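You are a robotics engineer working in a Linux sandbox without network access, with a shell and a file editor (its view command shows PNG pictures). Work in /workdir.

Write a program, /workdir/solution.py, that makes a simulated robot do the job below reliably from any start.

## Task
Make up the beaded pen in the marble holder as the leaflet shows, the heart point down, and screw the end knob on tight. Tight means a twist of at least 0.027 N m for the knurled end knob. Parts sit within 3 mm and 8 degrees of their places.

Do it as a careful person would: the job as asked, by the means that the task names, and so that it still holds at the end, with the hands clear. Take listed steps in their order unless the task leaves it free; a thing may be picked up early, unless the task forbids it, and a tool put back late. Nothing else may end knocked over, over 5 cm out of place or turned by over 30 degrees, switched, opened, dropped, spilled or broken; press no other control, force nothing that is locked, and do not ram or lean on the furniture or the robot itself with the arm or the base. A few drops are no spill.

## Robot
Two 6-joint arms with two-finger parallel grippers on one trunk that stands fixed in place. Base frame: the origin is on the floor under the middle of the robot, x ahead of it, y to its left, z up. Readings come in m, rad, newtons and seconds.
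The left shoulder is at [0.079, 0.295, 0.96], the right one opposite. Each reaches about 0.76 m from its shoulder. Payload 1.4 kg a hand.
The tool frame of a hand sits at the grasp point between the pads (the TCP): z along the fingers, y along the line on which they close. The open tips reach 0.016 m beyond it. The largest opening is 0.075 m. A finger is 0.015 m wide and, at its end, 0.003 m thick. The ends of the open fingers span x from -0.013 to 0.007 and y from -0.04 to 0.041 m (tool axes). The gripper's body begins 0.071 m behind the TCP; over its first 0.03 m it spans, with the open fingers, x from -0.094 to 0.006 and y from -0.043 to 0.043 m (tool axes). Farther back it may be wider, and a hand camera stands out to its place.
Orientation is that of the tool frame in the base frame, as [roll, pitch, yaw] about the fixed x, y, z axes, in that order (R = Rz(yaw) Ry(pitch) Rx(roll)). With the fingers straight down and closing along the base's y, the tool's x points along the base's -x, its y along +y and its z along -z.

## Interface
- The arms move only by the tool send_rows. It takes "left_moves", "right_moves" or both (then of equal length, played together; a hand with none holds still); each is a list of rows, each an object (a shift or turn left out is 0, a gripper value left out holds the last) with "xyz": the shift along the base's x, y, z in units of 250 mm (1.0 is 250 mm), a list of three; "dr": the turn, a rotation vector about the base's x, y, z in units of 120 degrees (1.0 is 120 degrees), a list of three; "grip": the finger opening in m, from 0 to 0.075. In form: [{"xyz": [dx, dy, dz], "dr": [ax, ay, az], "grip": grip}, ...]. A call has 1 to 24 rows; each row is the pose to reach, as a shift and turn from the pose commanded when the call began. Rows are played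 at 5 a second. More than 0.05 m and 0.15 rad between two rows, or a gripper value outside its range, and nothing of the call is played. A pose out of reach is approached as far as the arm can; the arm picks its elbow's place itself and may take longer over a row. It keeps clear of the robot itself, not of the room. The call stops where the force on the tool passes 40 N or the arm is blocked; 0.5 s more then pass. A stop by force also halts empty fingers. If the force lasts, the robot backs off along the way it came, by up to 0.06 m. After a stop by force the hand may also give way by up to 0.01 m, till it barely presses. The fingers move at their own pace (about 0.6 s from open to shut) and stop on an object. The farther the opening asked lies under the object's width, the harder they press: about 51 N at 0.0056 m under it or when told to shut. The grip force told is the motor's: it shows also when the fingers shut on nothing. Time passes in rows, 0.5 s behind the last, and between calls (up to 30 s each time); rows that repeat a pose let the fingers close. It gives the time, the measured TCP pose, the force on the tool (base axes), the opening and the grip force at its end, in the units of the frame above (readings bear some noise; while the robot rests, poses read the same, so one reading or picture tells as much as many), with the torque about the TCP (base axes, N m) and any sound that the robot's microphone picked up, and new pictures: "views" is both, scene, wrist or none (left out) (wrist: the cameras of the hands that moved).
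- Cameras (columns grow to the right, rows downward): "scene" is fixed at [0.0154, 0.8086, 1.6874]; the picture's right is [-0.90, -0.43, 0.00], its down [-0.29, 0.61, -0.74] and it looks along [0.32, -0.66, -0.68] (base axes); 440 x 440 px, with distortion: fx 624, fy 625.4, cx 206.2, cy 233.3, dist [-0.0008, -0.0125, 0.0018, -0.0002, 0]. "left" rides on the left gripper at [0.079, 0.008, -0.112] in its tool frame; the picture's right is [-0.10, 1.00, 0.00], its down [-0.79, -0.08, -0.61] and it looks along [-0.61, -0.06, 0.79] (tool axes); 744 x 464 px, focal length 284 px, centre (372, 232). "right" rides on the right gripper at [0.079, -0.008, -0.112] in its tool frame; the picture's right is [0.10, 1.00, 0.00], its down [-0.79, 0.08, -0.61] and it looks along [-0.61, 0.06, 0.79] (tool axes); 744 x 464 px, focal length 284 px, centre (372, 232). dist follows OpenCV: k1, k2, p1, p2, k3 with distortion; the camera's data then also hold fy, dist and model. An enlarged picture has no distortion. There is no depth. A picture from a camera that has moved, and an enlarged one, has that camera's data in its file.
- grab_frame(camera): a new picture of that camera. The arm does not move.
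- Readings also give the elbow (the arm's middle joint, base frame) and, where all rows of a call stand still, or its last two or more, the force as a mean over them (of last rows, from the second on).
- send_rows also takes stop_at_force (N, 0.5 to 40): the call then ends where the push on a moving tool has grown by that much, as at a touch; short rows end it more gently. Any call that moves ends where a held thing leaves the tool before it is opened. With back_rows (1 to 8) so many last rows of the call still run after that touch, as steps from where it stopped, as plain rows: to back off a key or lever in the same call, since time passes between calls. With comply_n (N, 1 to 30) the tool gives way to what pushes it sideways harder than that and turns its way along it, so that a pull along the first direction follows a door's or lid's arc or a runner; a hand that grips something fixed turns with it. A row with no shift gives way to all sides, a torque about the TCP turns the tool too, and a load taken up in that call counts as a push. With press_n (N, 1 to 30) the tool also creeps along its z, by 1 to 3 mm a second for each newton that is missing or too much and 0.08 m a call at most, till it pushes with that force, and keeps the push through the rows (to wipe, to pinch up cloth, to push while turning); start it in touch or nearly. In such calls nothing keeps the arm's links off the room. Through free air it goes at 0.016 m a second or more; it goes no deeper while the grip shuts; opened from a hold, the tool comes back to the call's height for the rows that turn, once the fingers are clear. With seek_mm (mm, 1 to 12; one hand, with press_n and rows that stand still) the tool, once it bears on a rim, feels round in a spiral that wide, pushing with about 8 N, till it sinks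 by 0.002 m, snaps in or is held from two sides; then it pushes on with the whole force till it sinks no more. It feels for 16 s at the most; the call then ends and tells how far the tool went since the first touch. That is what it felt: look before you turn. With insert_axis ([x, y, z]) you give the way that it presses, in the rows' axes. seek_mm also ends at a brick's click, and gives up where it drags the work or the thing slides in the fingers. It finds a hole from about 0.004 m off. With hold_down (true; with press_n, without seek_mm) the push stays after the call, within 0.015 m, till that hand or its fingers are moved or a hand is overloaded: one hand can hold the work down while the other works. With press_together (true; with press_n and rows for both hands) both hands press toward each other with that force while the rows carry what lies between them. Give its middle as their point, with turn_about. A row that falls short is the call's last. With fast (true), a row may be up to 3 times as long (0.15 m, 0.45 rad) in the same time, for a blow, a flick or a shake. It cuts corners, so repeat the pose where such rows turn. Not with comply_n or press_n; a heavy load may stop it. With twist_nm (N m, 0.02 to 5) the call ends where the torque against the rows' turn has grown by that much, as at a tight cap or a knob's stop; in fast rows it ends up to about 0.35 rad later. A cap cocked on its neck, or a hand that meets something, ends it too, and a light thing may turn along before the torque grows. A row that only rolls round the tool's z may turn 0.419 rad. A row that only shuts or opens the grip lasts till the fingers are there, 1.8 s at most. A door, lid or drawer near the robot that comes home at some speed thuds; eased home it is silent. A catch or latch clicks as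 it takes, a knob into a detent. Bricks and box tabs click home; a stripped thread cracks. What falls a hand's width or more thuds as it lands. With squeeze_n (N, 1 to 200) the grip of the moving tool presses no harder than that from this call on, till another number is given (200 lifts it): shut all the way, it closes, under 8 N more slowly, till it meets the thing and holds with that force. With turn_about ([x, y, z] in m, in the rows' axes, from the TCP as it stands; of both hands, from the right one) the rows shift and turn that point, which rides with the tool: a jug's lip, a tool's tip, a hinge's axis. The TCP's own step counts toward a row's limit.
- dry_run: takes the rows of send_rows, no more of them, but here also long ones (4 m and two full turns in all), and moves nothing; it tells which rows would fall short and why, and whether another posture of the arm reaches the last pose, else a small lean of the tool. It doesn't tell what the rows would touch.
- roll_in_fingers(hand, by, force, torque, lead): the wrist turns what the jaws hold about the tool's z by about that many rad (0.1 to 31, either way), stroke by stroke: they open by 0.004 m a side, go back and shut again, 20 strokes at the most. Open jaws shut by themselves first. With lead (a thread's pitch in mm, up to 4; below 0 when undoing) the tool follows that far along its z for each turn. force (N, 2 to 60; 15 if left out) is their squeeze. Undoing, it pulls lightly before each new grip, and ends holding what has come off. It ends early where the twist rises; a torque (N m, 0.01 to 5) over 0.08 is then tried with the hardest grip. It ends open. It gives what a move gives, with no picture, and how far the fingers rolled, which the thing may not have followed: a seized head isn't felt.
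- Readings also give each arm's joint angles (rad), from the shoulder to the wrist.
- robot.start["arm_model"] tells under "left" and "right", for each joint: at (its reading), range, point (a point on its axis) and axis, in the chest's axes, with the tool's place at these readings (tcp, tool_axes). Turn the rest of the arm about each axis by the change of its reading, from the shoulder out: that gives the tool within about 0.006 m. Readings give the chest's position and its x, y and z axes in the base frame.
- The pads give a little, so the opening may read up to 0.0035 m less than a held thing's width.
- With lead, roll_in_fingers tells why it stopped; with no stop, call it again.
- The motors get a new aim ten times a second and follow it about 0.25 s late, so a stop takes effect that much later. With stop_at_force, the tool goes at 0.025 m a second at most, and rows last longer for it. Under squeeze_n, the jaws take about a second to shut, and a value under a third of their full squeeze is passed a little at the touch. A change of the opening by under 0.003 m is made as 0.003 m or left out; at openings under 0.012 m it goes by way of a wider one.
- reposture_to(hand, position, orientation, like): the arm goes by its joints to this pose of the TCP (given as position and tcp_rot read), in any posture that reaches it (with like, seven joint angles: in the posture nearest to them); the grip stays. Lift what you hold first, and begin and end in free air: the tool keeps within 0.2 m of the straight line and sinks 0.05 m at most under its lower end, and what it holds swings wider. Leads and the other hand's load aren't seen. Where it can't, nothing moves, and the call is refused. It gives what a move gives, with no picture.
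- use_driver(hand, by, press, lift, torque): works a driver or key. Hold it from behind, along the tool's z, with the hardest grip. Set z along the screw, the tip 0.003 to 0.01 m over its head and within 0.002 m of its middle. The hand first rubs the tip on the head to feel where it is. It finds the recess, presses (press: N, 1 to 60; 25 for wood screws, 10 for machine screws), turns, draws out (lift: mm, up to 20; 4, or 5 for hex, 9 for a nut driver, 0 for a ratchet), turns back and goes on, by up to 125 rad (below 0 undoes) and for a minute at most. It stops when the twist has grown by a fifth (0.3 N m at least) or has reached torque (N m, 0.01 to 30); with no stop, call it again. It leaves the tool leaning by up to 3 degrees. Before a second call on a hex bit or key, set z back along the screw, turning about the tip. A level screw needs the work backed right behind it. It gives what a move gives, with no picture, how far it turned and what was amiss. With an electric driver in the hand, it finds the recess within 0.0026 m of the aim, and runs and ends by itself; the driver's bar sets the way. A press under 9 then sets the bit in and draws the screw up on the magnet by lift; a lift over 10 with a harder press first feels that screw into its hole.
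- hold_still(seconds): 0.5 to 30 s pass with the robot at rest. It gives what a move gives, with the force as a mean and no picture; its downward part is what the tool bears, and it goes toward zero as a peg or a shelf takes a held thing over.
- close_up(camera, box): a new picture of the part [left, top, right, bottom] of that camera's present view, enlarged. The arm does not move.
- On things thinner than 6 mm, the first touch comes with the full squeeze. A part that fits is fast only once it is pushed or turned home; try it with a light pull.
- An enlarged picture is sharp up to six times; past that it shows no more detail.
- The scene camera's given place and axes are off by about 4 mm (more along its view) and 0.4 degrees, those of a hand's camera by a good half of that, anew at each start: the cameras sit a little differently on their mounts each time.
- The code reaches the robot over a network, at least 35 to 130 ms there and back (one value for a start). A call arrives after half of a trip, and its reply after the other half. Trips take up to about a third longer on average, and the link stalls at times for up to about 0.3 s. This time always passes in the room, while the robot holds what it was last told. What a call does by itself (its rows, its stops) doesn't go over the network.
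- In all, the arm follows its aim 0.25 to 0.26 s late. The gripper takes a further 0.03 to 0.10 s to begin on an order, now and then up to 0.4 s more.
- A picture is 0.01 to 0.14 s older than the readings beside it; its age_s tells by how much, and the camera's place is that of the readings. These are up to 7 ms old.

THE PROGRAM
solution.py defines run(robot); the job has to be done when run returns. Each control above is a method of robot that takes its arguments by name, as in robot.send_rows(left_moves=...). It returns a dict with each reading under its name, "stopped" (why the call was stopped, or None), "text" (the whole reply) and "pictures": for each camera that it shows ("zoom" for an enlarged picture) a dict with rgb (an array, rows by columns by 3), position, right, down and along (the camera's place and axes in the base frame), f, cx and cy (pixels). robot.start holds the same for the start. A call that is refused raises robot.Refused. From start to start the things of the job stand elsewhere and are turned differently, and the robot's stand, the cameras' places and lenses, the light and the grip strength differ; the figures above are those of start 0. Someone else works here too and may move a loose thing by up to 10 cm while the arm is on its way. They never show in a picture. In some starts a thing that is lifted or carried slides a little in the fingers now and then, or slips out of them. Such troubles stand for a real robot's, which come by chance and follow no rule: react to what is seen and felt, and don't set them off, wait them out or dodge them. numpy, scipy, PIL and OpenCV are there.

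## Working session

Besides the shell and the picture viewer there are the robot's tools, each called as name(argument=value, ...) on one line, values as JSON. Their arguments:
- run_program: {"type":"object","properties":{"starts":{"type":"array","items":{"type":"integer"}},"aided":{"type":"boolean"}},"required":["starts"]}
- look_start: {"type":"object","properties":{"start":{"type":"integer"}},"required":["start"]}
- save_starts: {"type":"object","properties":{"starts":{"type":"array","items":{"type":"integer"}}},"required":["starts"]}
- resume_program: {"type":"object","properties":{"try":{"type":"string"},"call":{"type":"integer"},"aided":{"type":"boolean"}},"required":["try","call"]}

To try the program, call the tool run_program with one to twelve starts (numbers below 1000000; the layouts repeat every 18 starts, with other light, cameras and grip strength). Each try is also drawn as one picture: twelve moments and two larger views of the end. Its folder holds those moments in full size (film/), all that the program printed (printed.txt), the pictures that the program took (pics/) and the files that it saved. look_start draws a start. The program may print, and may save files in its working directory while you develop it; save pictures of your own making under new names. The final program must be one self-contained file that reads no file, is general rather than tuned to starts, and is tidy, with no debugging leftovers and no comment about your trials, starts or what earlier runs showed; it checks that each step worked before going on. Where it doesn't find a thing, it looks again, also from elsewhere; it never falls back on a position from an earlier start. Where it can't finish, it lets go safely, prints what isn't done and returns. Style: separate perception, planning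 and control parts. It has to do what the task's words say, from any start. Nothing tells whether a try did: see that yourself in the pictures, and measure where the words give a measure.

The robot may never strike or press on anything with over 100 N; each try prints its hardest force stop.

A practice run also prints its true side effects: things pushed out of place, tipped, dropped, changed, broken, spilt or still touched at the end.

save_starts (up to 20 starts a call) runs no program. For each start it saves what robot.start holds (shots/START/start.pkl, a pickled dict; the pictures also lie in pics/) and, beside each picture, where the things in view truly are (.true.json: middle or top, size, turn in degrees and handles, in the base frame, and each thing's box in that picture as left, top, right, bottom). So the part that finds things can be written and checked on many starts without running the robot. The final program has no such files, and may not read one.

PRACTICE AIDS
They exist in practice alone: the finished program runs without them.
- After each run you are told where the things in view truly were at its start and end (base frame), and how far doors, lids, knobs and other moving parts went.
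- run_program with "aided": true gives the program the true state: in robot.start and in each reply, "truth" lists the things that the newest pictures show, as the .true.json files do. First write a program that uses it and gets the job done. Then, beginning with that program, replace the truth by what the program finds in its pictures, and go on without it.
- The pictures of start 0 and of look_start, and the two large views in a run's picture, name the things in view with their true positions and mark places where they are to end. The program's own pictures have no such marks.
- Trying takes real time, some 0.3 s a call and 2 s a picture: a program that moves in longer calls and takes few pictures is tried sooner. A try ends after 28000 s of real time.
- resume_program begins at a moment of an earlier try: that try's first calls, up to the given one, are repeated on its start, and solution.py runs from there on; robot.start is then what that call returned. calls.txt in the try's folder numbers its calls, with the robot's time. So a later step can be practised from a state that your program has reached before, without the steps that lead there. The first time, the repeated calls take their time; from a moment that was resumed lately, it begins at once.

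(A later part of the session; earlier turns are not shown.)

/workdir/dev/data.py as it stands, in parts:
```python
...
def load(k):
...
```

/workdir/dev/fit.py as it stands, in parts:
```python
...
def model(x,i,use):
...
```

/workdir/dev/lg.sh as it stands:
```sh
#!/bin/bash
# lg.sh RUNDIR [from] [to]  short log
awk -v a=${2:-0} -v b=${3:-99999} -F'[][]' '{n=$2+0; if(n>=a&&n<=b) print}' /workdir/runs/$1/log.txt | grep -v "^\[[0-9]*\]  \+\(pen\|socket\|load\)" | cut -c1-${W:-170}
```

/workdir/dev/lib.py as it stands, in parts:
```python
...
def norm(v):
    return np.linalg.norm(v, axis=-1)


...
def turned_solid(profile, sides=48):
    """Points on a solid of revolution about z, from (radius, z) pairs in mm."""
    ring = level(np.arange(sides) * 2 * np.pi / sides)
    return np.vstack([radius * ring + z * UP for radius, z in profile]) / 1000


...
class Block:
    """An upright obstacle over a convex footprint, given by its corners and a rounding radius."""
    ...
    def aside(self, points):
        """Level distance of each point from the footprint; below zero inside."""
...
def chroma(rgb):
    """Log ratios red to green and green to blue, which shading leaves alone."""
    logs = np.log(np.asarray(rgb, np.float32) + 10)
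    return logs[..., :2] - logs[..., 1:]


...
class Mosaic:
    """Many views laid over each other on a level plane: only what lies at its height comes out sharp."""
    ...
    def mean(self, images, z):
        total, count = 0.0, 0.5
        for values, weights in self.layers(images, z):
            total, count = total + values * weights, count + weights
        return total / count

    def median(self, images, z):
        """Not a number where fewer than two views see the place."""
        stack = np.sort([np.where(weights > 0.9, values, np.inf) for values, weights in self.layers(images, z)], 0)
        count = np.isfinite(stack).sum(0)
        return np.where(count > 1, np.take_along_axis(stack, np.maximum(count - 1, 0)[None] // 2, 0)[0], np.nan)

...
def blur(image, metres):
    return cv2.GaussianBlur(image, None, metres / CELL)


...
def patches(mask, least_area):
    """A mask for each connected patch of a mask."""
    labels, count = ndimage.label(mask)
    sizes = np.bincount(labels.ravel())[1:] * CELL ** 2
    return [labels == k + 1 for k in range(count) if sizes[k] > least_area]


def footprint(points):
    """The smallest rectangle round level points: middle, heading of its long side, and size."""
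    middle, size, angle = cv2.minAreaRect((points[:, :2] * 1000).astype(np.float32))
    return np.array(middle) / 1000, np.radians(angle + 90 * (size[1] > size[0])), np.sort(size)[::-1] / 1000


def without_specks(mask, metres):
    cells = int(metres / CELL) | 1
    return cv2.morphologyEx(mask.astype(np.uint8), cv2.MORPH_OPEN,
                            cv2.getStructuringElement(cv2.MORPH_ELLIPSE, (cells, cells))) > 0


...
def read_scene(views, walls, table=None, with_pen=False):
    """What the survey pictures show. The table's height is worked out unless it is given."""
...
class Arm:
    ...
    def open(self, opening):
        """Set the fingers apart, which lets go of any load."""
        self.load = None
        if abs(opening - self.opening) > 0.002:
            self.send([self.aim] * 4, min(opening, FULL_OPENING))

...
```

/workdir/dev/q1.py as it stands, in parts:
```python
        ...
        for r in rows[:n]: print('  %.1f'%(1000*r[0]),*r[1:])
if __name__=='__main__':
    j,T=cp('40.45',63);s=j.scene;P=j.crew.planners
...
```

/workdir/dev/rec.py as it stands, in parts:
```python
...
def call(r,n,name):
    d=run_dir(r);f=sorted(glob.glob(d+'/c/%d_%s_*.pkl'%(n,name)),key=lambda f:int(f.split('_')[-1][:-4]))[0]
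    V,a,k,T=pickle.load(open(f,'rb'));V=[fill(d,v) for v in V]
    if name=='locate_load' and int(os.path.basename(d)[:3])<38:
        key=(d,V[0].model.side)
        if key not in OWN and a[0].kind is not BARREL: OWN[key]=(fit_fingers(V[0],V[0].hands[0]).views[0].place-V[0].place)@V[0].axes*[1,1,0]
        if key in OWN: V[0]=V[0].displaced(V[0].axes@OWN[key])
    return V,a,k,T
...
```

View /workdir/a.png

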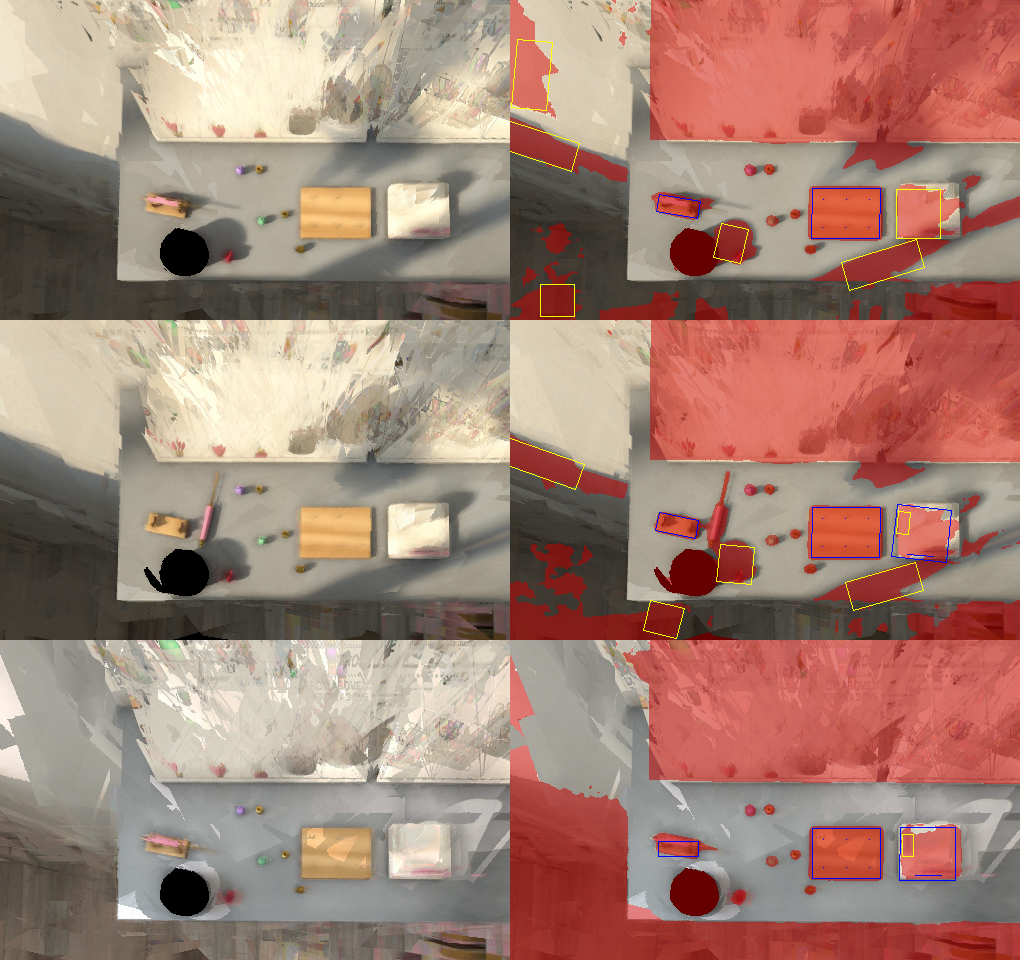

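```bash
cd /workdir/dev && export OMP_NUM_THREADS=1 && ls ../runs/*/c/*read_scene* | awk -F/ '{print substr($3,1,3)}' | sort | uniq -c | tr '\n' ' '; df -h /workdir | tail -1; grep -n "def chroma" -A8 ../src/*.py; grep -n "def likeness" -A22 ../src/*.py
```

```text
     10 026      12 029      19 032       7 038      22 040      23 041      27 042       1 043      29 044      16 047      14 048      22 050 /dev/vda        252G   39G   44G  47% /
../src/30_fit.py:9:def chroma(rgb):
../src/30_fit.py-10-    """Log ratios red to green and green to blue, which shading leaves alone."""
../src/30_fit.py-11-    logs = np.log(np.asarray(rgb, np.float32) + 10)
../src/30_fit.py-12-    return logs[..., :2] - logs[..., 1:]
../src/30_fit.py-13-
../src/30_fit.py-14-
../src/30_fit.py-15-def likeness(view, colour):
../src/30_fit.py-16-    """For each pixel, from 0 to 1, how much it has the colour."""
../src/30_fit.py-17-    if colour == "dark" and colour not in view.cache:
../src/30_fit.py:15:def likeness(view, colour):
../src/30_fit.py-16-    """For each pixel, from 0 to 1, how much it has the colour."""
../src/30_fit.py-17-    if colour == "dark" and colour not in view.cache:
../src/30_fit.py-18-        view.cache[colour] = np.clip(np.log(160 / (view.rgb.max(2).astype(np.float32) + 1)), 0, 1.2)
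../src/30_fit.py-19-    if colour not in view.cache:
../src/30_fit.py-20-        warm, yellow = np.moveaxis(chroma(view.rgb) - view.model.white, -1, 0)
../src/30_fit.py-21-        if colour == "gold":
../src/30_fit.py-22-            value = (yellow - 0.33 - 1.5 * np.maximum(np.abs(warm - 0.22) - 0.15, 0)) / 0.35
../src/30_fit.py-23-        else:
../src/30_fit.py-24-            x, y = np.array(CHROMAS[colour]) / np.sum(np.square(CHROMAS[colour]))
../src/30_fit.py-25-            along, across = x * warm + y * yellow, np.abs(x * yellow - y * warm)
../src/30_fit.py-26-            value = (along - 1.2 * np.maximum(across - 0.15, 0) - 0.2) / 0.5
../src/30_fit.py-27-            if colour == "pink":
../src/30_fit.py-28-                value = np.minimum(value, (2.0 - along) / 0.4)
../src/30_fit.py-29-        value = np.clip(value, 0, 1).astype(np.float32)
../src/30_fit.py-30-        view.cache[colour] = with_glints(view, value) if colour == "gold" else value
../src/30_fit.py-31-    return view.cache[colour]
../src/30_fit.py-32-
../src/30_fit.py-33-
../src/30_fit.py-34-def with_glints(view, metal):
../src/30_fit.py-35-    """The likeness of a metal, with the narrow white glints on it filled in."""
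../src/30_fit.py-36-    def disc(angle):
../src/30_fit.py-37-        return cv2.getStructuringElement(cv2.MORPH_ELLIPSE, (int(angle * view.f) | 1,) * 2)
```

```bash
cd /workdir/dev && export OMP_NUM_THREADS=1 && mkdir -p ../cache/maps && cat > mp1.py <<'E'
from q1 import *
import sys
fs=sorted(glob.glob('/workdir/runs/*/c/*_read_scene_*.pkl'),reverse=True)
seen=set();jobs=[]
for f in sorted(fs,key=lambda f:(-int(f.split('/')[3][:3]),int(os.path.basename(f).split('_')[0]))):
    d=f.split('/')[3];st=d.split('start')[-1];n=int(os.path.basename(f).split('_')[0])
    if (st in seen and n<60) or not st.isdigit(): continue
    if n<60: seen.add(st)
    jobs.append(('%d.%s'%(int(d[:3]),st),n))
print(len(jobs))
for r,n in jobs[int(sys.argv[1])::2]:
    out='/workdir/cache/maps/%s_%d.pkl'%(r,n)
    if os.path.exists(out): continue
    try:
        V,a,k,T=call(r,n,'read_scene')
        s=read_scene(V,*a,**k)
    except Exception as e:
        print(r,n,'fail',repr(e)[:80]);continue
    solids=[s.holder+HOLDER]+([s.holder + turned_solid([(16, 0), (16, 140)])] if s.pen else [])
    M=Mosaic(V,solids)
    tints=np.array([chroma(cv2.blur(v.rgb,(3,3)))-v.model.white for v in V],np.float32)
    L={}
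    for z in (0.005,0.022):
        L[z]=dict(warm=M.median(np.ascontiguousarray(tints[...,0]),s.table+z),yellow=M.median(np.ascontiguousarray(tints[...,1]),s.table+z),
                  bright=M.median([v.rgb.max(2).astype(np.float32) for v in V],s.table+z))
    rgb=np.nan_to_num(np.dstack([M.median([v.rgb[...,c].astype(np.float32) for v in V],s.table+0.005) for c in (2,1,0)])).astype(np.uint8)
    pickle.dump((L,rgb,s,T),open(out,'wb'))
E
(PYTHONPATH=.:$PYTHONPATH python3 mp1.py 0 > /tmp/mp0.txt 2>&1 & PYTHONPATH=.:$PYTHONPATH python3 mp1.py 1 > /tmp/mp1.txt 2>&1; wait); cat /tmp/mp0.txt /tmp/mp1.txt | head -40; ls ../cache/maps | wc -l
```

```text
Still running in the background as job /tmp/bash_jobs.1000/444b86c18a7d (pid 13805).
```

```bash
cd /workdir; ls cache/maps | wc -l; cat /tmp/mp0.txt /tmp/mp1.txt | head; W=190 dev/lg.sh 050_start217 | grep -B14 -A3 SETBACK | cut -c1-190
```

```text
114
[120] ---- step 1 real 244s cpu 35s
[127]  => across, along [ 4. 31.8]
[127]  watcher dist 368.1 elev 11.8 az diff -127.7 worker yaw 39.9
[133]  => across, along [ 0.5 11.6]
[133]  landing miss 1.4 wrist [-6.7 0.4]
[138]  => across, along [ 0.7 12.8]
[138]  landing miss 0.3 wrist [-1.3 -0.7]
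[139]  dip 20.8 went 19.3 [ 0.  35.1  1.9 -10.4 -0.7  0.3]
[143]  => across, along [ 0.7 -6.4]
[148]  height purple bead 16.1 expected 16.0 [0.86, 0.93]
[149] ---- step 2 real 277s cpu 39s
[155] identify [153, 155] end knob [ 584. -118. 737.] -> gold spacer [ 584.3 -118.2 737.7] ax[0. 0.] yaw0 T-off [ 3.3 3.8 -6.3] yaw -163 tilt 0 [0.97, 0.86]
[155] PICK gold spacer r yaw -29 tilt 45 lean 0 hold 45 w14 o26 gz15.2 c1.09
[161]  relocate [153, 155, 161] None None [0.96, 0.85, 0]
[161] SETBACK the gold spacer is not where it lay
[195] scene table 735.0 holder [520. 102. 779.] pen True walls 1 blocks 11 [('gre', 418, 166, 742), ('hea', 390, 268, 747), ('hea', 448, -238, 757), ('end', 596, 60, 742), ('end', 378, -6, 7
[201] ---- step 2 real 345s cpu 50s
[207] identify [203, 207] end knob [596. 60. 742.] -> end knob [597.7 59.3 742.9] ax[0. 0.] yaw0 T-off [ 1.7 3.3 -5.1] yaw 157 tilt 0 [1, 1]
--
[276]  shut 3 10.6 at [389. 269.6 754.2]
[277] picked opening 10.6
[277] ---- step 3 real 442s cpu 65s
[285]  => across, along [ 1. 30.2]
[285]  watcher dist 289.8 elev 1.8 az diff 61.6 worker yaw -20.0
[291]  => across, along [ 2. 12.6]
[291]  landing miss 2.8 wrist [-10.1 -7.7]
[296]  => across, along [ 0.9 13.9]
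[296]  landing miss 0.2 wrist [-0.3 1.2]
[297]  dip 21.9 went 20.6 [-1.2 38.9 5.8 -6.6 -3.5 0.5]
[301]  => across, along [ 1. -6.9]
[306]  height heart bead 41.4 expected 41.0 [0.85, 0.83]
[307] ---- step 4 real 480s cpu 70s
[314] identify [311, 314] end knob [ 566. -168. 737.] -> gold spacer [ 564.5 -167.6 738.7] ax[0. 0.] yaw0 T-off [ 1.5 1.4 -5.3] yaw -157 tilt 0 [0.96, 0.92]
[314] SETBACK there is no way to take the gold spacer
[350] scene table 735.0 holder [522. 102. 779.] pen True walls 1 blocks 11 [('gre', 418, 166, 742), ('hea', 448, -238, 757), ('hea', 446, -208, 757), ('end', 596, 58, 742), ('end', 566, -166
[354] ---- step 4 real 541s cpu 80s
[360] identify [356, 360] end knob [596. 58. 742.] -> end knob [601.1 59.5 739.9] ax[0. 0.] yaw0 T-off [ 5.1 3.5 -8.1] yaw 157 tilt 0 [1, 1]
--
[404]  shut 9 13.2 at [418.2 41.7 752.8]
[405] picked opening 13.2
[405] ---- step 4 real 599s cpu 90s
[413]  => across, along [ 0.6 31.7]
[413]  watcher dist 289.7 elev 0.8 az diff 61.1 worker yaw -20.4
[419]  => across, along [ 0.4 12.9]
[419]  landing miss 0.5 wrist [-2.2 0.7]
[420]  dip 20.9 went 23.2 [ 0.6 48. -1.9 1.5 1.1 1. ]
[424]  => across, along [ 1.2 -10.6]
[429]  height gold spacer 55.0 expected 55.0 [0.79, 0.51]
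[430] ---- step 5 real 623s cpu 94s
[438] identify [435, 438] green bead [418. 166. 742.] -> green bead [416.7 166.9 742.2] ax[0. 0.] yaw0 T-off [ 1.7 4.9 -4.8] yaw 51 tilt 0 [1, 1]
[438] PICK green bead l yaw -15 tilt 29 lean 0 hold 29 w16 o28 gz12 c0.09
[443]  relocate [435, 438, 443] [-0.4 -1.2 1. ] green bead [416.3 165.7 743.2] ax[ 0. -0.] yaw0 T-off [ 1.3 3.7 -3.8] yaw 51 tilt 0 [1, 1, 1]
[450] SETBACK the left arm did not get through: stopped in row 2 (left hand): the held thing left the tool; the commanded pose is now the measured one
[452]  pinch 12.0 5.4 at [411.5 168.2 753.1]
[453] picked opening 12.0
[453] ---- step 5 real 639s cpu 96s
--
[528]  landing miss 2.0 wrist [-8.2 -2.1]
[533]  => across, along [ 3.2 12.2]
[533]  landing miss 2.5 wrist [10.5 1. ]
[538]  => across, along [ 1.5 11.1]
[538]  landing miss 1.0 wrist [ 3.6 -2.8]
[543]  => across, along [ 0.7 10.4]
[543]  landing miss 1.3 wrist [-5.3 -1.4]
[548]  => across, along [ 1.5 10.1]
[548]  landing miss 0.9 wrist [ 3.7 -0.9]
[549]  dip 18.1 went 8.8 [ 1. 20.9 -4.8 1.1 -0.2 0.6]
[553]  => across, along [0.6 1.5]
[554]  dip 6.0 went 0.0 [-1. -0.5 0.1 -0.6 -2. -0.5]
[558]  => across, along [0.8 1.6]
[559]  dip -8.4 went -7.6 [ 0.3 -16.6  0.1  4.7  1.  0.1]
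[559] SETBACK the green bead does not go onto the rod
[598] scene table 735.0 holder [520. 100. 779.] pen True walls 1 blocks 11 [('hea', 448, -238, 757), ('end', 600, 60, 737), ('end', 160, -52, 757)]
[603] ---- step 5 real 801s cpu 119s
[603] ---- step 5 real 801s cpu 119s
```

```bash
cd /workdir; W=190 dev/lg.sh 050_start217 360 404;  W=190 dev/lg.sh 050_start217 453 640; W=190 dev/lg.sh 050_start231 | grep -B14 -A3 SETBACK | cut -c1-190; ls cache/maps | wc -l
```

```text
[360] identify [356, 360] end knob [596. 58. 742.] -> end knob [601.1 59.5 739.9] ax[0. 0.] yaw0 T-off [ 5.1 3.5 -8.1] yaw 157 tilt 0 [1, 1]
[365] identify [363, 365] end knob [ 566. -166. 737.] -> gold spacer [ 565.3 -168.5 736.8] ax[0. 0.] yaw0 T-off [ 2.3 0.5 -7.2] yaw -157 tilt 0 [0.98, 1]
[365] PICK gold spacer r yaw  0 tilt 9 lean 0 hold 9 w13.7 o26 gz14.5 c1.14
[371]  relocate [363, 365, 371] None None [0.98, 1, 0]
[376]  shut 9 12.3 at [ 564. -168.6 749.4]
[377] picked opening 12.3
[377] PUT DOWN [419.5 39.7 753.2]
[395] identify [393, 395] gold spacer [421.7 40.1 738.8] -> gold spacer [421.4 39. 741.1] ax[0. 0.] yaw0 T-off [ 1.4 3. -2.9] yaw -127 tilt 0 [0.97, 1]
[395] PICK gold spacer l yaw -29 tilt 29 lean 0 hold 29 w14 o26 gz15.2 c0.20
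[399]  relocate [393, 395, 399] [-0.4 -0. -0.7] gold spacer [421.1 39. 740.3] ax[-0. 0.] yaw0 T-off [ 1.1 3. -3.7] yaw -127 tilt 0 [0.96, 1, 0.99]
[404]  shut 9 13.2 at [418.2 41.7 752.8]
[453] picked opening 12.0
[453] ---- step 5 real 639s cpu 96s
[461]  => across, along [ 2.5 31.1]
[461]  watcher dist 287.9 elev 1.6 az diff 66.6 worker yaw -25.0
[467]  => across, along [ 2.8 10.6]
[467]  landing miss 2.8 wrist [ 2.8 -14.9]
[472]  => across, along [ 1.2 10.1]
[472]  landing miss 0.6 wrist [ 2. -2.3]
[473]  dip 18.1 went 20.6 [-1.1 45.4 -8.4 13.3 -3.7 -1.8]
[477]  => across, along [ 3.1 -10.8]
[478]  dip -20.8 went -18.9 [ 0.9 -40.  3.2 -10.7 -2.9  1.8]
[484]  => across, along [ 1.7 12.7]
[484]  landing miss 1.1 wrist [ 4.2 -2.8]
[489]  => across, along [ 1.3 11.9]
[489]  landing miss 1.6 wrist [-5.5 4.7]
[494]  => across, along [ 1. 12.]
[494]  landing miss 0.4 wrist [ 1.1 -1.3]
[495]  dip 20.0 went 10.6 [ 0.3 24.6 -1.6 -8.2 -0.1 -0.2]
[499]  => across, along [0.5 1.7]
[500]  dip 6.0 went -0.1 [-0.8 -0.1 -0.2 -0.6 -0.3 -1.4]
[504]  => across, along [0.4 1.4]
[505]  dip -8.6 went -5.9 [ 2. -18.3  7.5  4.7  2.2  1.5]
[511]  => across, along [1.4 8.1]
[511]  landing miss 1.6 wrist [-1.5 -8.4]
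[516]  => across, along [0.4 8.4]
[516]  landing miss 0.2 wrist [-0.6 -0.3]
[517]  dip 16.4 went 7.1 [ 0.5 20.5 -8.7 -2.3 -1.2 0.2]
[521]  => across, along [2. 1.2]
[522]  dip -8.8 went -5.7 [ -1.4 -16.6  6.8 -2.7 -1.8  0.7]
[528]  => across, along [1.4 9.5]
[528]  landing miss 2.0 wrist [-8.2 -2.1]
[533]  => across, along [ 3.2 12.2]
[533]  landing miss 2.5 wrist [10.5 1. ]
[538]  => across, along [ 1.5 11.1]
[538]  landing miss 1.0 wrist [ 3.6 -2.8]
[543]  => across, along [ 0.7 10.4]
[543]  landing miss 1.3 wrist [-5.3 -1.4]
[548]  => across, along [ 1.5 10.1]
[548]  landing miss 0.9 wrist [ 3.7 -0.9]
[549]  dip 18.1 went 8.8 [ 1. 20.9 -4.8 1.1 -0.2 0.6]
[553]  => across, along [0.6 1.5]
[554]  dip 6.0 went 0.0 [-1. -0.5 0.1 -0.6 -2. -0.5]
[558]  => across, along [0.8 1.6]
[559]  dip -8.4 went -7.6 [ 0.3 -16.6  0.1  4.7  1.  0.1]
[559] SETBACK the green bead does not go onto the rod
[598] scene table 735.0 holder [520. 100. 779.] pen True walls 1 blocks 11 [('hea', 448, -238, 757), ('end', 600, 60, 737), ('end', 160, -52, 757)]
[603] ---- step 5 real 801s cpu 119s
[603] ---- step 5 real 801s cpu 119s
[612]  => across, along [ 1.7 29.2]
[612]  watcher dist 297.4 elev 9.1 az diff 57.2 worker yaw 5.2
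[618]  => across, along [ 0.8 10.9]
[618]  landing miss 1.1 wrist [-3.7 3.8]
[623]  => across, along [ 0.3 11.1]
[623]  landing miss 0.5 wrist [-1.8 0.9]
[624]  dip 19.1 went 18.2 [-0.5 38.6 -2.1 1.7 0.3 0.3]
[628]  => across, along [ 1. -7.6]
[633]  height green bead 66.3 expected 66.0 [0.92, 0.76]
[634] ---- step 6 real 829s cpu 123s
[100] identify [98, 100] purple bead [512. 40. 747.] -> purple bead [512.5 39. 745.5] ax[0. 0.] yaw0 T-off [ 0.5 -1. -1.5] yaw 115 tilt 0 [1, 1]
[100] PICK purple bead l yaw -59 tilt 29 lean 0 hold 29 w16 o28 gz12 c0.15
[104]  relocate [98, 100, 104] [ 0.5 0.1 -0.6] purple bead [513.  39.1 744.9] ax[-0. -0.] yaw0 T-off [ 1. -0.9 -2.1] yaw 115 tilt 0 [1, 1, 1]
[115]  pinch 12.1 6.3 at [510.7 41.1 754.4]
[116] picked opening 12.1
[116] ---- step 1 real 242s cpu 33s
[124]  => across, along [ 1.6 27.9]
[124]  watcher dist 316.4 elev 12.3 az diff 72.4 worker yaw -10.3
[130]  => across, along [1.5 9.5]
[130]  landing miss 1.9 wrist [-5.2 -7.9]
[135]  => across, along [ 1.4 10.2]
[135]  landing miss 0.7 wrist [2.2 2.7]
[136]  dip 18.2 went 18.2 [-1.4 35.8 0.4 0.3 -3.5 -0.4]
[140]  => across, along [ 0.6 -9. ]
[145] SETBACK the pen is not where it stood
[179] scene table 735.0 holder [566. 210. 779.] pen True walls 1 blocks 11 [('gre', 390, -240, 747), ('hea', 502, 92, 752), ('hea', 448, -292, 757), ('end', 374, -138, 742), ('end', 416, 20,
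[185]  height purple bead 16.4 expected 16.0 [0.94, 0.89]
[185] ---- step 2 real 319s cpu 43s
--
[315] ---- step 4 real 481s cpu 66s
[323]  => across, along [ 3.4 30.9]
[323]  watcher dist 298.6 elev 10.5 az diff 69.8 worker yaw -15.0
[329]  => across, along [0.7 8.6]
[329]  landing miss 1.2 wrist [-5.4 -3.4]
[334]  => across, along [1. 9.3]
[334]  landing miss 0.7 wrist [-0.6 3.7]
[335]  dip 17.3 went 17.2 [-0.1 36. -0.2 -0.5 1.  0.5]
[339]  => across, along [ 1.4 -8.1]
[344]  height gold spacer 55.1 expected 55.0 [0.93, 0.86]
[345] ---- step 5 real 517s cpu 70s
[350] identify [348, 350] green bead [ 390. -240. 747.] -> green bead [ 391.4 -237.  744.4] ax[0. 0.] yaw0 T-off [ 2.4 2. -2.6] yaw 32 tilt 0 [1, 1]
[350] PICK green bead l yaw -59 tilt 45 lean 0 hold 45 w16 o28 gz12 c0.23
[357]  relocate [348, 350, 357] [-1.3 -1.8 1.9] green bead [ 390.1 -238.9 746.2] ax[-0. 0.] yaw0 T-off [ 1.1 0.1 -0.8] yaw 32 tilt 0 [1, 1, 0.99]
[367] SETBACK the left arm did not get through: stopped in row 2 (left hand): the held thing left the tool; the commanded pose is now the measured one
[369]  pinch 13.0 5.1 at [ 386.5 -233.9 754. ]
[370] picked opening 13.0
[370] ---- step 5 real 538s cpu 72s
115
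```

```bash
cd /workdir/dev; cat /tmp/mp0.txt /tmp/mp1.txt | head -30; ls ../cache/maps | wc -l; export OMP_NUM_THREADS=1; cat > mp2.py <<'E'
from q1 import *
rows=[]
for f in sorted(glob.glob('/workdir/cache/maps/*.pkl')):
    L,rgb,s,T=pickle.load(open(f,'rb'))
    name=os.path.basename(f)[:-4]
    D=T.get('washi dispenser')
    d=np.array(D[0]['centre'][:2]) if D else None
    tall=[b for b in s.blocks if b.top>s.table+0.05]
    B=L[0.005]['bright']
    central=(np.abs(GRID[...,0]-0.42)<0.12)&(np.abs(GRID[...,1]-0.05)<0.25)&s.bare
    tb=np.nanmedian(B[central])
    out=[]
    for b in tall:
        c=np.atleast_2d(b.corners)[:,:2];m=c.mean(0)
        ins=Block(c,0,0).aside(GRID)<0
        real=d is not None and norm(m-d)<0.07
        out.append('%s(%d,%d)%dx%d b%.2f w%.2f y%.2f'%('D' if real else 'P',*mm(m),*mm(np.ptp(c,axis=0)),np.nanmedian(B[ins])/tb,np.nanmedian(L[0.005]['warm'][ins]),np.nanmedian(L[0.005]['yellow'][ins])))
    print(name,'tb%d'%tb,None if d is None else mm(d).astype(int).tolist(),'NO-D' if d is not None and not any(o[0]=='D' for o in out) else '',' '.join(out))
E
PYTHONPATH=.:$PYTHONPATH python3 mp2.py > /tmp/mp2.txt; grep -c . /tmp/mp2.txt; grep "P(" /tmp/mp2.txt | cut -c1-260; echo; grep NO-D /tmp/mp2.txt | cut -c1-100
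```

```text
197
197
197
197
26.3_36 tb169 [487, -220]  D(498,-185)45x24 b1.22 w0.05 y0.06 P(703,292)160x64 b1.39 w0.02 y0.04
26.3_495 tb171 [487, -220]  D(480,-231)96x90 b1.11 w0.06 y0.05 P(664,290)88x56 b1.33 w0.03 y0.04
26.3_553 tb174 [487, -220]  D(500,-185)45x24 b1.08 w0.05 y0.07 P(684,292)133x67 b1.37 w0.02 y0.04
26.3_618 tb180 [487, -220]  D(500,-186)45x24 b1.06 w0.05 y0.07 P(697,293)156x67 b1.32 w0.02 y0.04
26.3_717 tb179 [487, -220]  D(500,-185)45x24 b1.06 w0.05 y0.07 P(676,285)112x46 b1.32 w0.03 y0.04
26.3_763 tb177 [487, -220]  D(500,-184)45x25 b1.17 w0.03 y0.04 P(690,302)141x86 b1.39 w0.02 y0.04
26.3_860 tb176 [487, -220]  D(500,-184)46x25 b1.14 w0.05 y0.06 P(685,298)135x79 b1.40 w0.02 y0.04
29.0_271 tb157 [488, -270]  D(508,-229)45x24 b1.45 w0.04 y0.05 P(732,284)101x77 b1.38 w0.04 y0.06
32.0_40 tb161 [488, -270]  D(512,-227)45x25 b1.57 w0.03 y0.04 P(748,272)78x60 b1.37 w0.04 y0.06
32.4_40 tb158 [487, -320]  D(515,-280)45x24 b1.48 w0.03 y0.06 P(734,261)104x62 b1.31 w0.05 y0.07
32.5_352 tb164 [538, -170]  D(559,-133)45x24 b1.19 w0.05 y0.07 P(574,131)100x74 b0.83 w0.06 y0.05
32.5_385 tb168 [538, -170]  D(559,-133)45x24 b1.14 w0.05 y0.07 P(574,132)100x76 b0.86 w0.06 y0.05
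32.8_40 tb159 [487, -120]  D(505,-77)45x24 b1.29 w0.05 y0.07 P(722,478)93x66 b1.17 w0.04 y0.05
40.43_50 tb154 [487, -320]  D(522,-280)45x24 b1.02 w0.05 y0.07 P(742,231)92x50 b1.25 w0.04 y0.06
40.45_131 tb130 [712, -164]  P(342,462)242x242 b1.46 w0.05 y0.04 D(696,-147)169x169 b1.70 w0.05 y0.07
40.45_180 tb135 [712, -164]  P(364,451)189x234 b1.47 w0.05 y0.04 D(703,-149)167x167 b1.71 w0.05 y0.07
40.45_50 tb133 [712, -164]  P(350,448)190x237 b1.44 w0.05 y0.04 D(699,-146)171x171 b1.66 w0.06 y0.07
40.48_143 tb153 [537, -270]  D(551,-233)45x24 b1.31 w0.04 y0.06 P(721,237)139x92 b1.34 w0.04 y0.05
40.48_222 tb162 [537, -270]  D(543,-271)124x110 b1.36 w0.05 y0.06 P(719,240)135x100 b1.28 w0.04 y0.05
40.48_50 tb157 [537, -270]  D(550,-233)45x25 b1.28 w0.04 y0.06 P(722,246)142x110 b1.35 w0.04 y0.05
40.52_349 tb156 [487, -220]  D(505,-184)45x24 b1.31 w0.04 y0.07 P(743,329)86x58 b1.25 w0.04 y0.06
41.54_139 tb150 [488, -270]  D(488,-275)97x94 b1.16 w0.04 y0.05 P(641,382)98x109 b1.28 w0.04 y0.05
41.54_50 tb152 [488, -270]  D(489,-281)100x83 b1.16 w0.05 y0.05 P(634,375)109x110 b1.32 w0.04 y0.05 P(713,249)146x70 b1.57 w0.01 y0.03
41.62_50 tb189 [487, -120]  D(503,-76)45x24 b1.24 w0.04 y0.05 P(690,413)198x123 b1.18 w0.04 y0.05
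41.64_50 tb153 [437, -270]  D(458,-235)45x24 b1.28 w0.04 y0.06 P(730,285)100x66 b1.32 w0.04 y0.05
42.69_50 tb128 [487, -270]  D(487,-276)137x137 b1.42 w0.05 y0.06 P(717,240)181x153 b1.30 w0.05 y0.07
42.70_131 tb192 [488, -220]  D(511,-186)45x24 b1.18 w0.04 y0.07 P(692,311)148x82 b1.11 w0.05 y0.07
42.70_197 tb186 [488, -220]  D(511,-186)45x24 b1.19 w0.04 y0.07 P(690,310)144x80 b1.16 w0.05 y0.07
42.70_50 tb182 [488, -220]  D(505,-186)45x24 b1.15 w0.06 y0.07 P(671,302)102x64 b1.14 w0.05 y0.07
42.75_50 tb153 [487, -220]  D(501,-175)46x25 b1.36 w0.05 y0.07 P(707,289)162x54 b1.27 w0.04 y0.05
42.79_50 tb159 [487, -320]  D(523,-284)45x24 b1.19 w0.05 y0.07 P(746,238)85x59 b1.29 w0.04 y0.06
42.84_206 tb179 [537, -270]  D(549,-230)45x24 b1.19 w0.04 y0.06 P(715,243)129x53 b1.21 w0.04 y0.05
42.84_50 tb172 [537, -270]  D(553,-231)45x24 b1.27 w0.04 y0.06 P(709,251)118x68 b1.32 w0.03 y0.05
44.72_50 tb138 [487, -270]  D(509,-237)45x24 b1.44 w0.04 y0.05 P(704,248)161x96 b1.37 w0.04 y0.06
44.95_50 tb157 [537, -170]  D(557,-131)45x24 b1.13 w0.06 y0.07 P(729,333)106x54 b1.17 w0.04 y0.06
47.115_50 tb160 [487, -320]  D(523,-285)45x24 b1.07 w0.04 y0.07 P(748,237)76x50 b1.33 w0.04 y0.06
48.120_50 tb140 [538, -270]  D(553,-232)45x24 b1.36 w0.05 y0.07 P(725,246)163x129 b1.42 w0.05 y0.05
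48.122_466 tb148 [487, -120]  P(273,-193)106x79 b0.73 w0.06 y0.03 P(283,-66)82x144 b0.64 w0.06 y0.03 D(460,-126)56x92 b1.39 w0.05 y0.06
48.122_50 tb153 [487, -120]  P(280,-41)102x163 b0.63 w0.06 y0.03 D(463,-118)66x108 b1.38 w0.04 y0.05
48.123_50 tb131 [487, -270]  D(512,-232)45x24 b1.47 w0.04 y0.07 P(726,260)116x72 b1.37 w0.04 y0.06
50.214_50 tb157 [487, -220]  D(506,-184)45x24 b1.26 w0.05 y0.07 P(714,301)204x172 b1.27 w0.04 y0.06
50.215_188 tb164 [387, -270]  P(265,-180)85x133 b0.55 w-0.05 y-0.07 P(309,105)86x84 b0.51 w-0.01 y-0.06 D(354,-261)52x86 b1.47 w0.02 y0.04 P(490,460)147x239 b0.59 w-0.04 y-0.06
50.215_326 tb169 [387, -270]  P(199,251)77x82 b0.34 w0.05 y0.06 P(266,-190)97x156 b0.57 w-0.04 y-0.07 P(309,107)80x75 b0.51 w-0.02 y-0.06 D(393,-227)47x28 b1.48 w-0.00 y0.04 P(511,492)102x165 b0.58 w-0.05 y-0.07
50.215_485 tb168 [387, -270]  P(266,-189)90x150 b0.58 w-0.04 y-0.07 D(365,-258)129x140 b1.47 w0.01 y0.03 P(512,492)99x163 b0.57 w-0.05 y-0.07
50.215_50 tb172 [387, -270]  P(198,464)64x68 b0.35 w0.04 y0.04 P(269,-186)101x167 b0.59 w-0.05 y-0.07 P(312,117)81x70 b0.50 w-0.02 y-0.06 D(371,-258)98x88 b1.46 w-0.00 y0.03 P(506,497)99x156 b0.63 w-0.04 y-0.06 P(648,514)141x82 b1.37 w0.02 y0.02
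50.216_50 tb145 [487, -270]  D(508,-231)45x24 b1.38 w0.03 y0.06 P(698,243)156x85 b1.47 w0.04 y0.06
50.217_50 tb149 [488, -220]  D(505,-178)45x24 b1.41 w0.04 y0.07 P(751,338)66x60 b1.29 w0.04 y0.06
50.231_50 tb140 [487, -270]  D(510,-230)45x25 b1.13 w0.06 y0.09 P(734,251)100x54 b1.28 w0.04 y0.05
50.232_50 tb154 [487, -220]  D(506,-182)45x24 b1.32 w0.05 y0.08 P(755,350)67x85 b1.18 w0.04 y0.06
```

```bash
cd /workdir/dev; export OMP_NUM_THREADS=1; cat > mp3.py <<'E'
from q1 import *
Ds=[];Ps=[]
for f in sorted(glob.glob('/workdir/cache/maps/*.pkl')):
    L,rgb,s,T=pickle.load(open(f,'rb'));walls=s.walls;table=s.table
    name=os.path.basename(f)[:-4]
    D=T.get('washi dispenser');d=np.array(D[0]['centre'][:2])
    def tint_at(z):
        l=L[z];smooth=[blur(np.nan_to_num(l[k]),0.002) for k in('warm','yellow')]
        return *smooth,np.isfinite(l['warm']),(np.hypot(*smooth)<0.055)&(l['bright']<235)
    warm, yellow, seen, grey = tint_at(0.005)
    cells = np.dstack([GRID, np.full(GRID.shape[:2], table)])
    before_walls = np.all([seen] + [wall.gap(cells) > 0 for wall in walls], 0)
    bare = s.bare
    on_table = np.zeros(bare.shape, np.uint8)
    cv2.fillConvexPoly(on_table, cv2.convexHull(np.argwhere(bare)[:, ::-1].astype(np.int32)), 1)
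    on_table = (cv2.erode(on_table, np.ones((5, 5))) > 0) & before_walls
    wood = on_table & (yellow > 0.2) & (warm > 0.1)
    pale = on_table & ~bare & ~ndimage.binary_dilation(wood, iterations=3)
    pale &= ~without_specks(tint_at(0.022)[3], 0.010)
    B=np.nan_to_num(L[0.005]['bright']*before_walls).astype(np.uint8)
    stands=B>1.05*cv2.medianBlur(B,101)
    for patch in patches(without_specks(pale, 0.040), 0.003):
        rim = ndimage.binary_dilation(patch, iterations=10) & ~ndimage.binary_dilation(patch, iterations=5)
        if np.mean(on_table[rim] | ~before_walls[rim]) < 0.75: continue
        m=GRID[patch].mean(0)
        row=(round(float((stands&patch).sum()*CELL**2*1e4),1),round(float(patch.sum()*CELL**2*1e4)),name,mm(m).astype(int).tolist())
        (Ds if norm(m-d)<0.07 else Ps).append(row)
print(len(Ds));[print(r) for r in sorted(Ds)[:10]]
print(len(Ps));[print(r) for r in sorted(Ps)[:24]]
E
PYTHONPATH=.:$PYTHONPATH python3 mp3.py
```

```text
197
(33.8, 35, '50.215_188', [355, -261])
(44.2, 47, '50.213_50', [504, -247])
(45.0, 45, '48.122_466', [458, -124])
(52.6, 55, '48.122_50', [459, -116])
(54.3, 61, '48.122_215', [461, -109])
(54.8, 61, '48.122_282', [462, -111])
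(55.1, 63, '41.54_50', [490, -286])
(57.2, 62, '41.54_139', [489, -284])
(62.4, 68, '26.3_495', [477, -236])
(65.4, 67, '42.69_50', [487, -270])
61
(0.0, 67, '50.215_50', [505, 500])
(0.0, 68, '50.215_485', [512, 494])
(0.0, 69, '50.215_326', [511, 493])
(0.4, 48, '41.54_50', [633, 375])
(1.0, 56, '50.215_188', [268, -181])
(1.5, 38, '50.215_50', [196, 462])
(2.2, 33, '50.215_50', [312, 116])
(2.9, 66, '50.215_326', [269, -188])
(3.1, 65, '50.215_485', [269, -188])
(3.2, 71, '50.215_50', [272, -184])
(3.5, 44, '50.215_326', [311, 107])
(3.8, 41, '50.215_188', [308, 105])
(8.5, 98, '48.122_50', [280, -41])
(8.8, 92, '48.122_466', [285, -69])
(10.3, 59, '32.5_385', [575, 131])
(11.4, 60, '32.5_352', [575, 130])
(12.8, 43, '32.8_40', [724, 476])
(13.1, 52, '48.122_466', [280, -186])
(13.7, 70, '41.54_139', [643, 378])
(17.8, 32, '50.232_50', [756, 349])
(17.8, 35, '50.215_326', [198, 250])
(19.9, 107, '50.215_188', [495, 464])
(24.0, 32, '50.217_50', [753, 335])
(29.0, 32, '32.0_40', [749, 271])
```

```bash
cd /workdir/dev; export OMP_NUM_THREADS=1; cat > mp4.py <<'E'
from q1 import *
def analyse(L,s,ratio):
    walls,table=s.walls,s.table
    def tint_at(z):
        l=L[z];smooth=[blur(np.nan_to_num(l[k]),0.002) for k in('warm','yellow')]
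        B=np.nan_to_num(l['bright']).astype(np.uint8)
        lit=B/(cv2.medianBlur(B,101)+1.0)
        return *smooth,np.isfinite(l['warm']),(np.hypot(*smooth)<0.055)&(l['bright']<235)&(lit<ratio),lit
    warm, yellow, seen, grey,lit = tint_at(0.005)
    cells = np.dstack([GRID, np.full(GRID.shape[:2], table)])
    before_walls = np.all([seen] + [wall.gap(cells) > 0 for wall in walls], 0)
    bare = without_specks(before_walls & grey, 0.010)
    labels, _ = ndimage.label(bare)
    bare = labels == np.bincount(labels[bare]).argmax()
    on_table = np.zeros(bare.shape, np.uint8)
    cv2.fillConvexPoly(on_table, cv2.convexHull(np.argwhere(bare)[:, ::-1].astype(np.int32)), 1)
    on_table = (cv2.erode(on_table, np.ones((5, 5))) > 0) & before_walls
    wood = on_table & (yellow > 0.2) & (warm > 0.1)
    pale = on_table & ~bare & ~ndimage.binary_dilation(wood, iterations=3)
    pale &= ~without_specks(tint_at(0.022)[3], 0.010)
    out=[]
    for patch in patches(without_specks(pale, 0.040), 0.003):
        rim = ndimage.binary_dilation(patch, iterations=10) & ~ndimage.binary_dilation(patch, iterations=5)
        if np.mean(on_table[rim] | ~before_walls[rim]) < 0.75: continue
        if ((lit>1.05)&patch).sum()*CELL**2<0.002: continue
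        out.append((patch,footprint(GRID[patch])))
    return out
if __name__=='__main__':
  data=[(os.path.basename(f)[:-4],pickle.load(open(f,'rb'))) for f in sorted(glob.glob('/workdir/cache/maps/*.pkl'))]
  for ratio in (9,1.35,1.25,1.15):
    sizes=[];ph=[]
    for name,(L,rgb,s,T) in data:
        d=np.array(T['washi dispenser'][0]['centre'][:2]);got=None
        for patch,(m,yaw,size) in analyse(L,s,ratio):
            if norm(m-d)<0.07: got=size
            elif m[0]<0.62 and abs(m[1])<0.42: ph.append((name,mm(m).astype(int).tolist(),mm(size).astype(int).tolist()))
        if d[0]<0.7: sizes.append((mm(got).astype(int).tolist() if got is not None else [0,0],name))
    S=np.array([x[0] for x in sizes])
    print('ratio',ratio,'model-size',np.sum(np.abs(S-107).max(1)<14),'of',len(S),'small',[x for x in sizes if x[0][1]<=85],'large',[x for x in sizes if x[0][0]>135])
    print('   phantoms',ph)
E
PYTHONPATH=.:$PYTHONPATH python3 mp4.py
```

```text
ratio 9 model-size 171 of 189 small [([96, 78], '41.54_50'), ([113, 80], '42.69_50'), ([116, 68], '48.122_215'), ([116, 66], '48.122_282'), ([92, 56], '48.122_466'), ([108, 66], '48.122_50'), ([83, 71], '50.213_50'), ([86, 52], '50.215_188'), ([113, 84], '50.215_485')] large []
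   phantoms [('50.215_188', [223, 184], [83, 45])]
ratio 1.35 model-size 174 of 189 small [([131, 85], '48.122_282'), ([106, 64], '48.122_466'), ([130, 67], '48.122_50')] large []
   phantoms [('47.112_350', [384, 236], [84, 64]), ('50.215_188', [234, 223], [193, 92]), ('50.215_188', [292, 106], [107, 77]), ('50.215_326', [232, 256], [131, 84]), ('50.215_326', [294, 104], [108, 84]), ('50.215_485', [295, 100], [100, 84]), ('50.215_50', [280, 269], [88, 74]), ('50.215_50', [296, 102], [104, 84])]
ratio 1.25 model-size 171 of 189 small [([106, 64], '48.122_466'), ([130, 68], '48.122_50'), ([0, 0], '50.215_485')] large [([136, 118], '32.7_113')]
   phantoms [('44.97_50', [559, 325], [96, 52]), ('48.122_466', [349, 252], [72, 55]), ('50.215_188', [296, 105], [100, 74]), ('50.215_326', [255, 273], [80, 50]), ('50.215_326', [293, 103], [110, 90]), ('50.215_485', [307, -235], [227, 145]), ('50.215_485', [294, 100], [104, 88]), ('50.215_50', [281, 269], [90, 74]), ('50.215_50', [294, 96], [108, 100])]
ratio 1.15 model-size 168 of 189 small [([110, 66], '48.122_466'), ([132, 68], '48.122_50'), ([0, 0], '50.215_188')] large [([138, 118], '32.7_113'), ([340, 184], '50.215_485')]
   phantoms [('38.41_50', [424, 174], [65, 63]), ('41.66_188', [444, 277], [88, 74]), ('41.66_50', [450, 275], [92, 70]), ('44.85_50', [487, 231], [154, 58]), ('44.91_279', [376, 105], [78, 52]), ('44.91_321', [379, 57], [94, 54]), ('44.91_365', [380, 90], [112, 56]), ('44.97_50', [577, 365], [181, 80]), ('48.122_215', [363, 418], [83, 57]), ('48.122_215', [361, 258], [69, 67]), ('48.122_215', [370, 130], [64, 60]), ('48.122_282', [348, 253], [93, 82]), ('48.122_282', [367, 416], [93, 63]), ('48.122_282', [362, 17], [94, 44]), ('48.122_466', [345, 248], [84, 78]), ('48.122_466', [368, 122], [111, 66]), ('48.122_50',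 [346, 256], [83, 77]), ('48.122_50', [365, 126], [92, 66]), ('50.215_326', [254, 274], [80, 53]), ('50.215_326', [293, 105], [110, 86]), ('50.215_485', [293, 82], [128, 106]), ('50.215_50', [283, 269], [94, 74]), ('50.215_50', [293, 78], [136, 110])]
```

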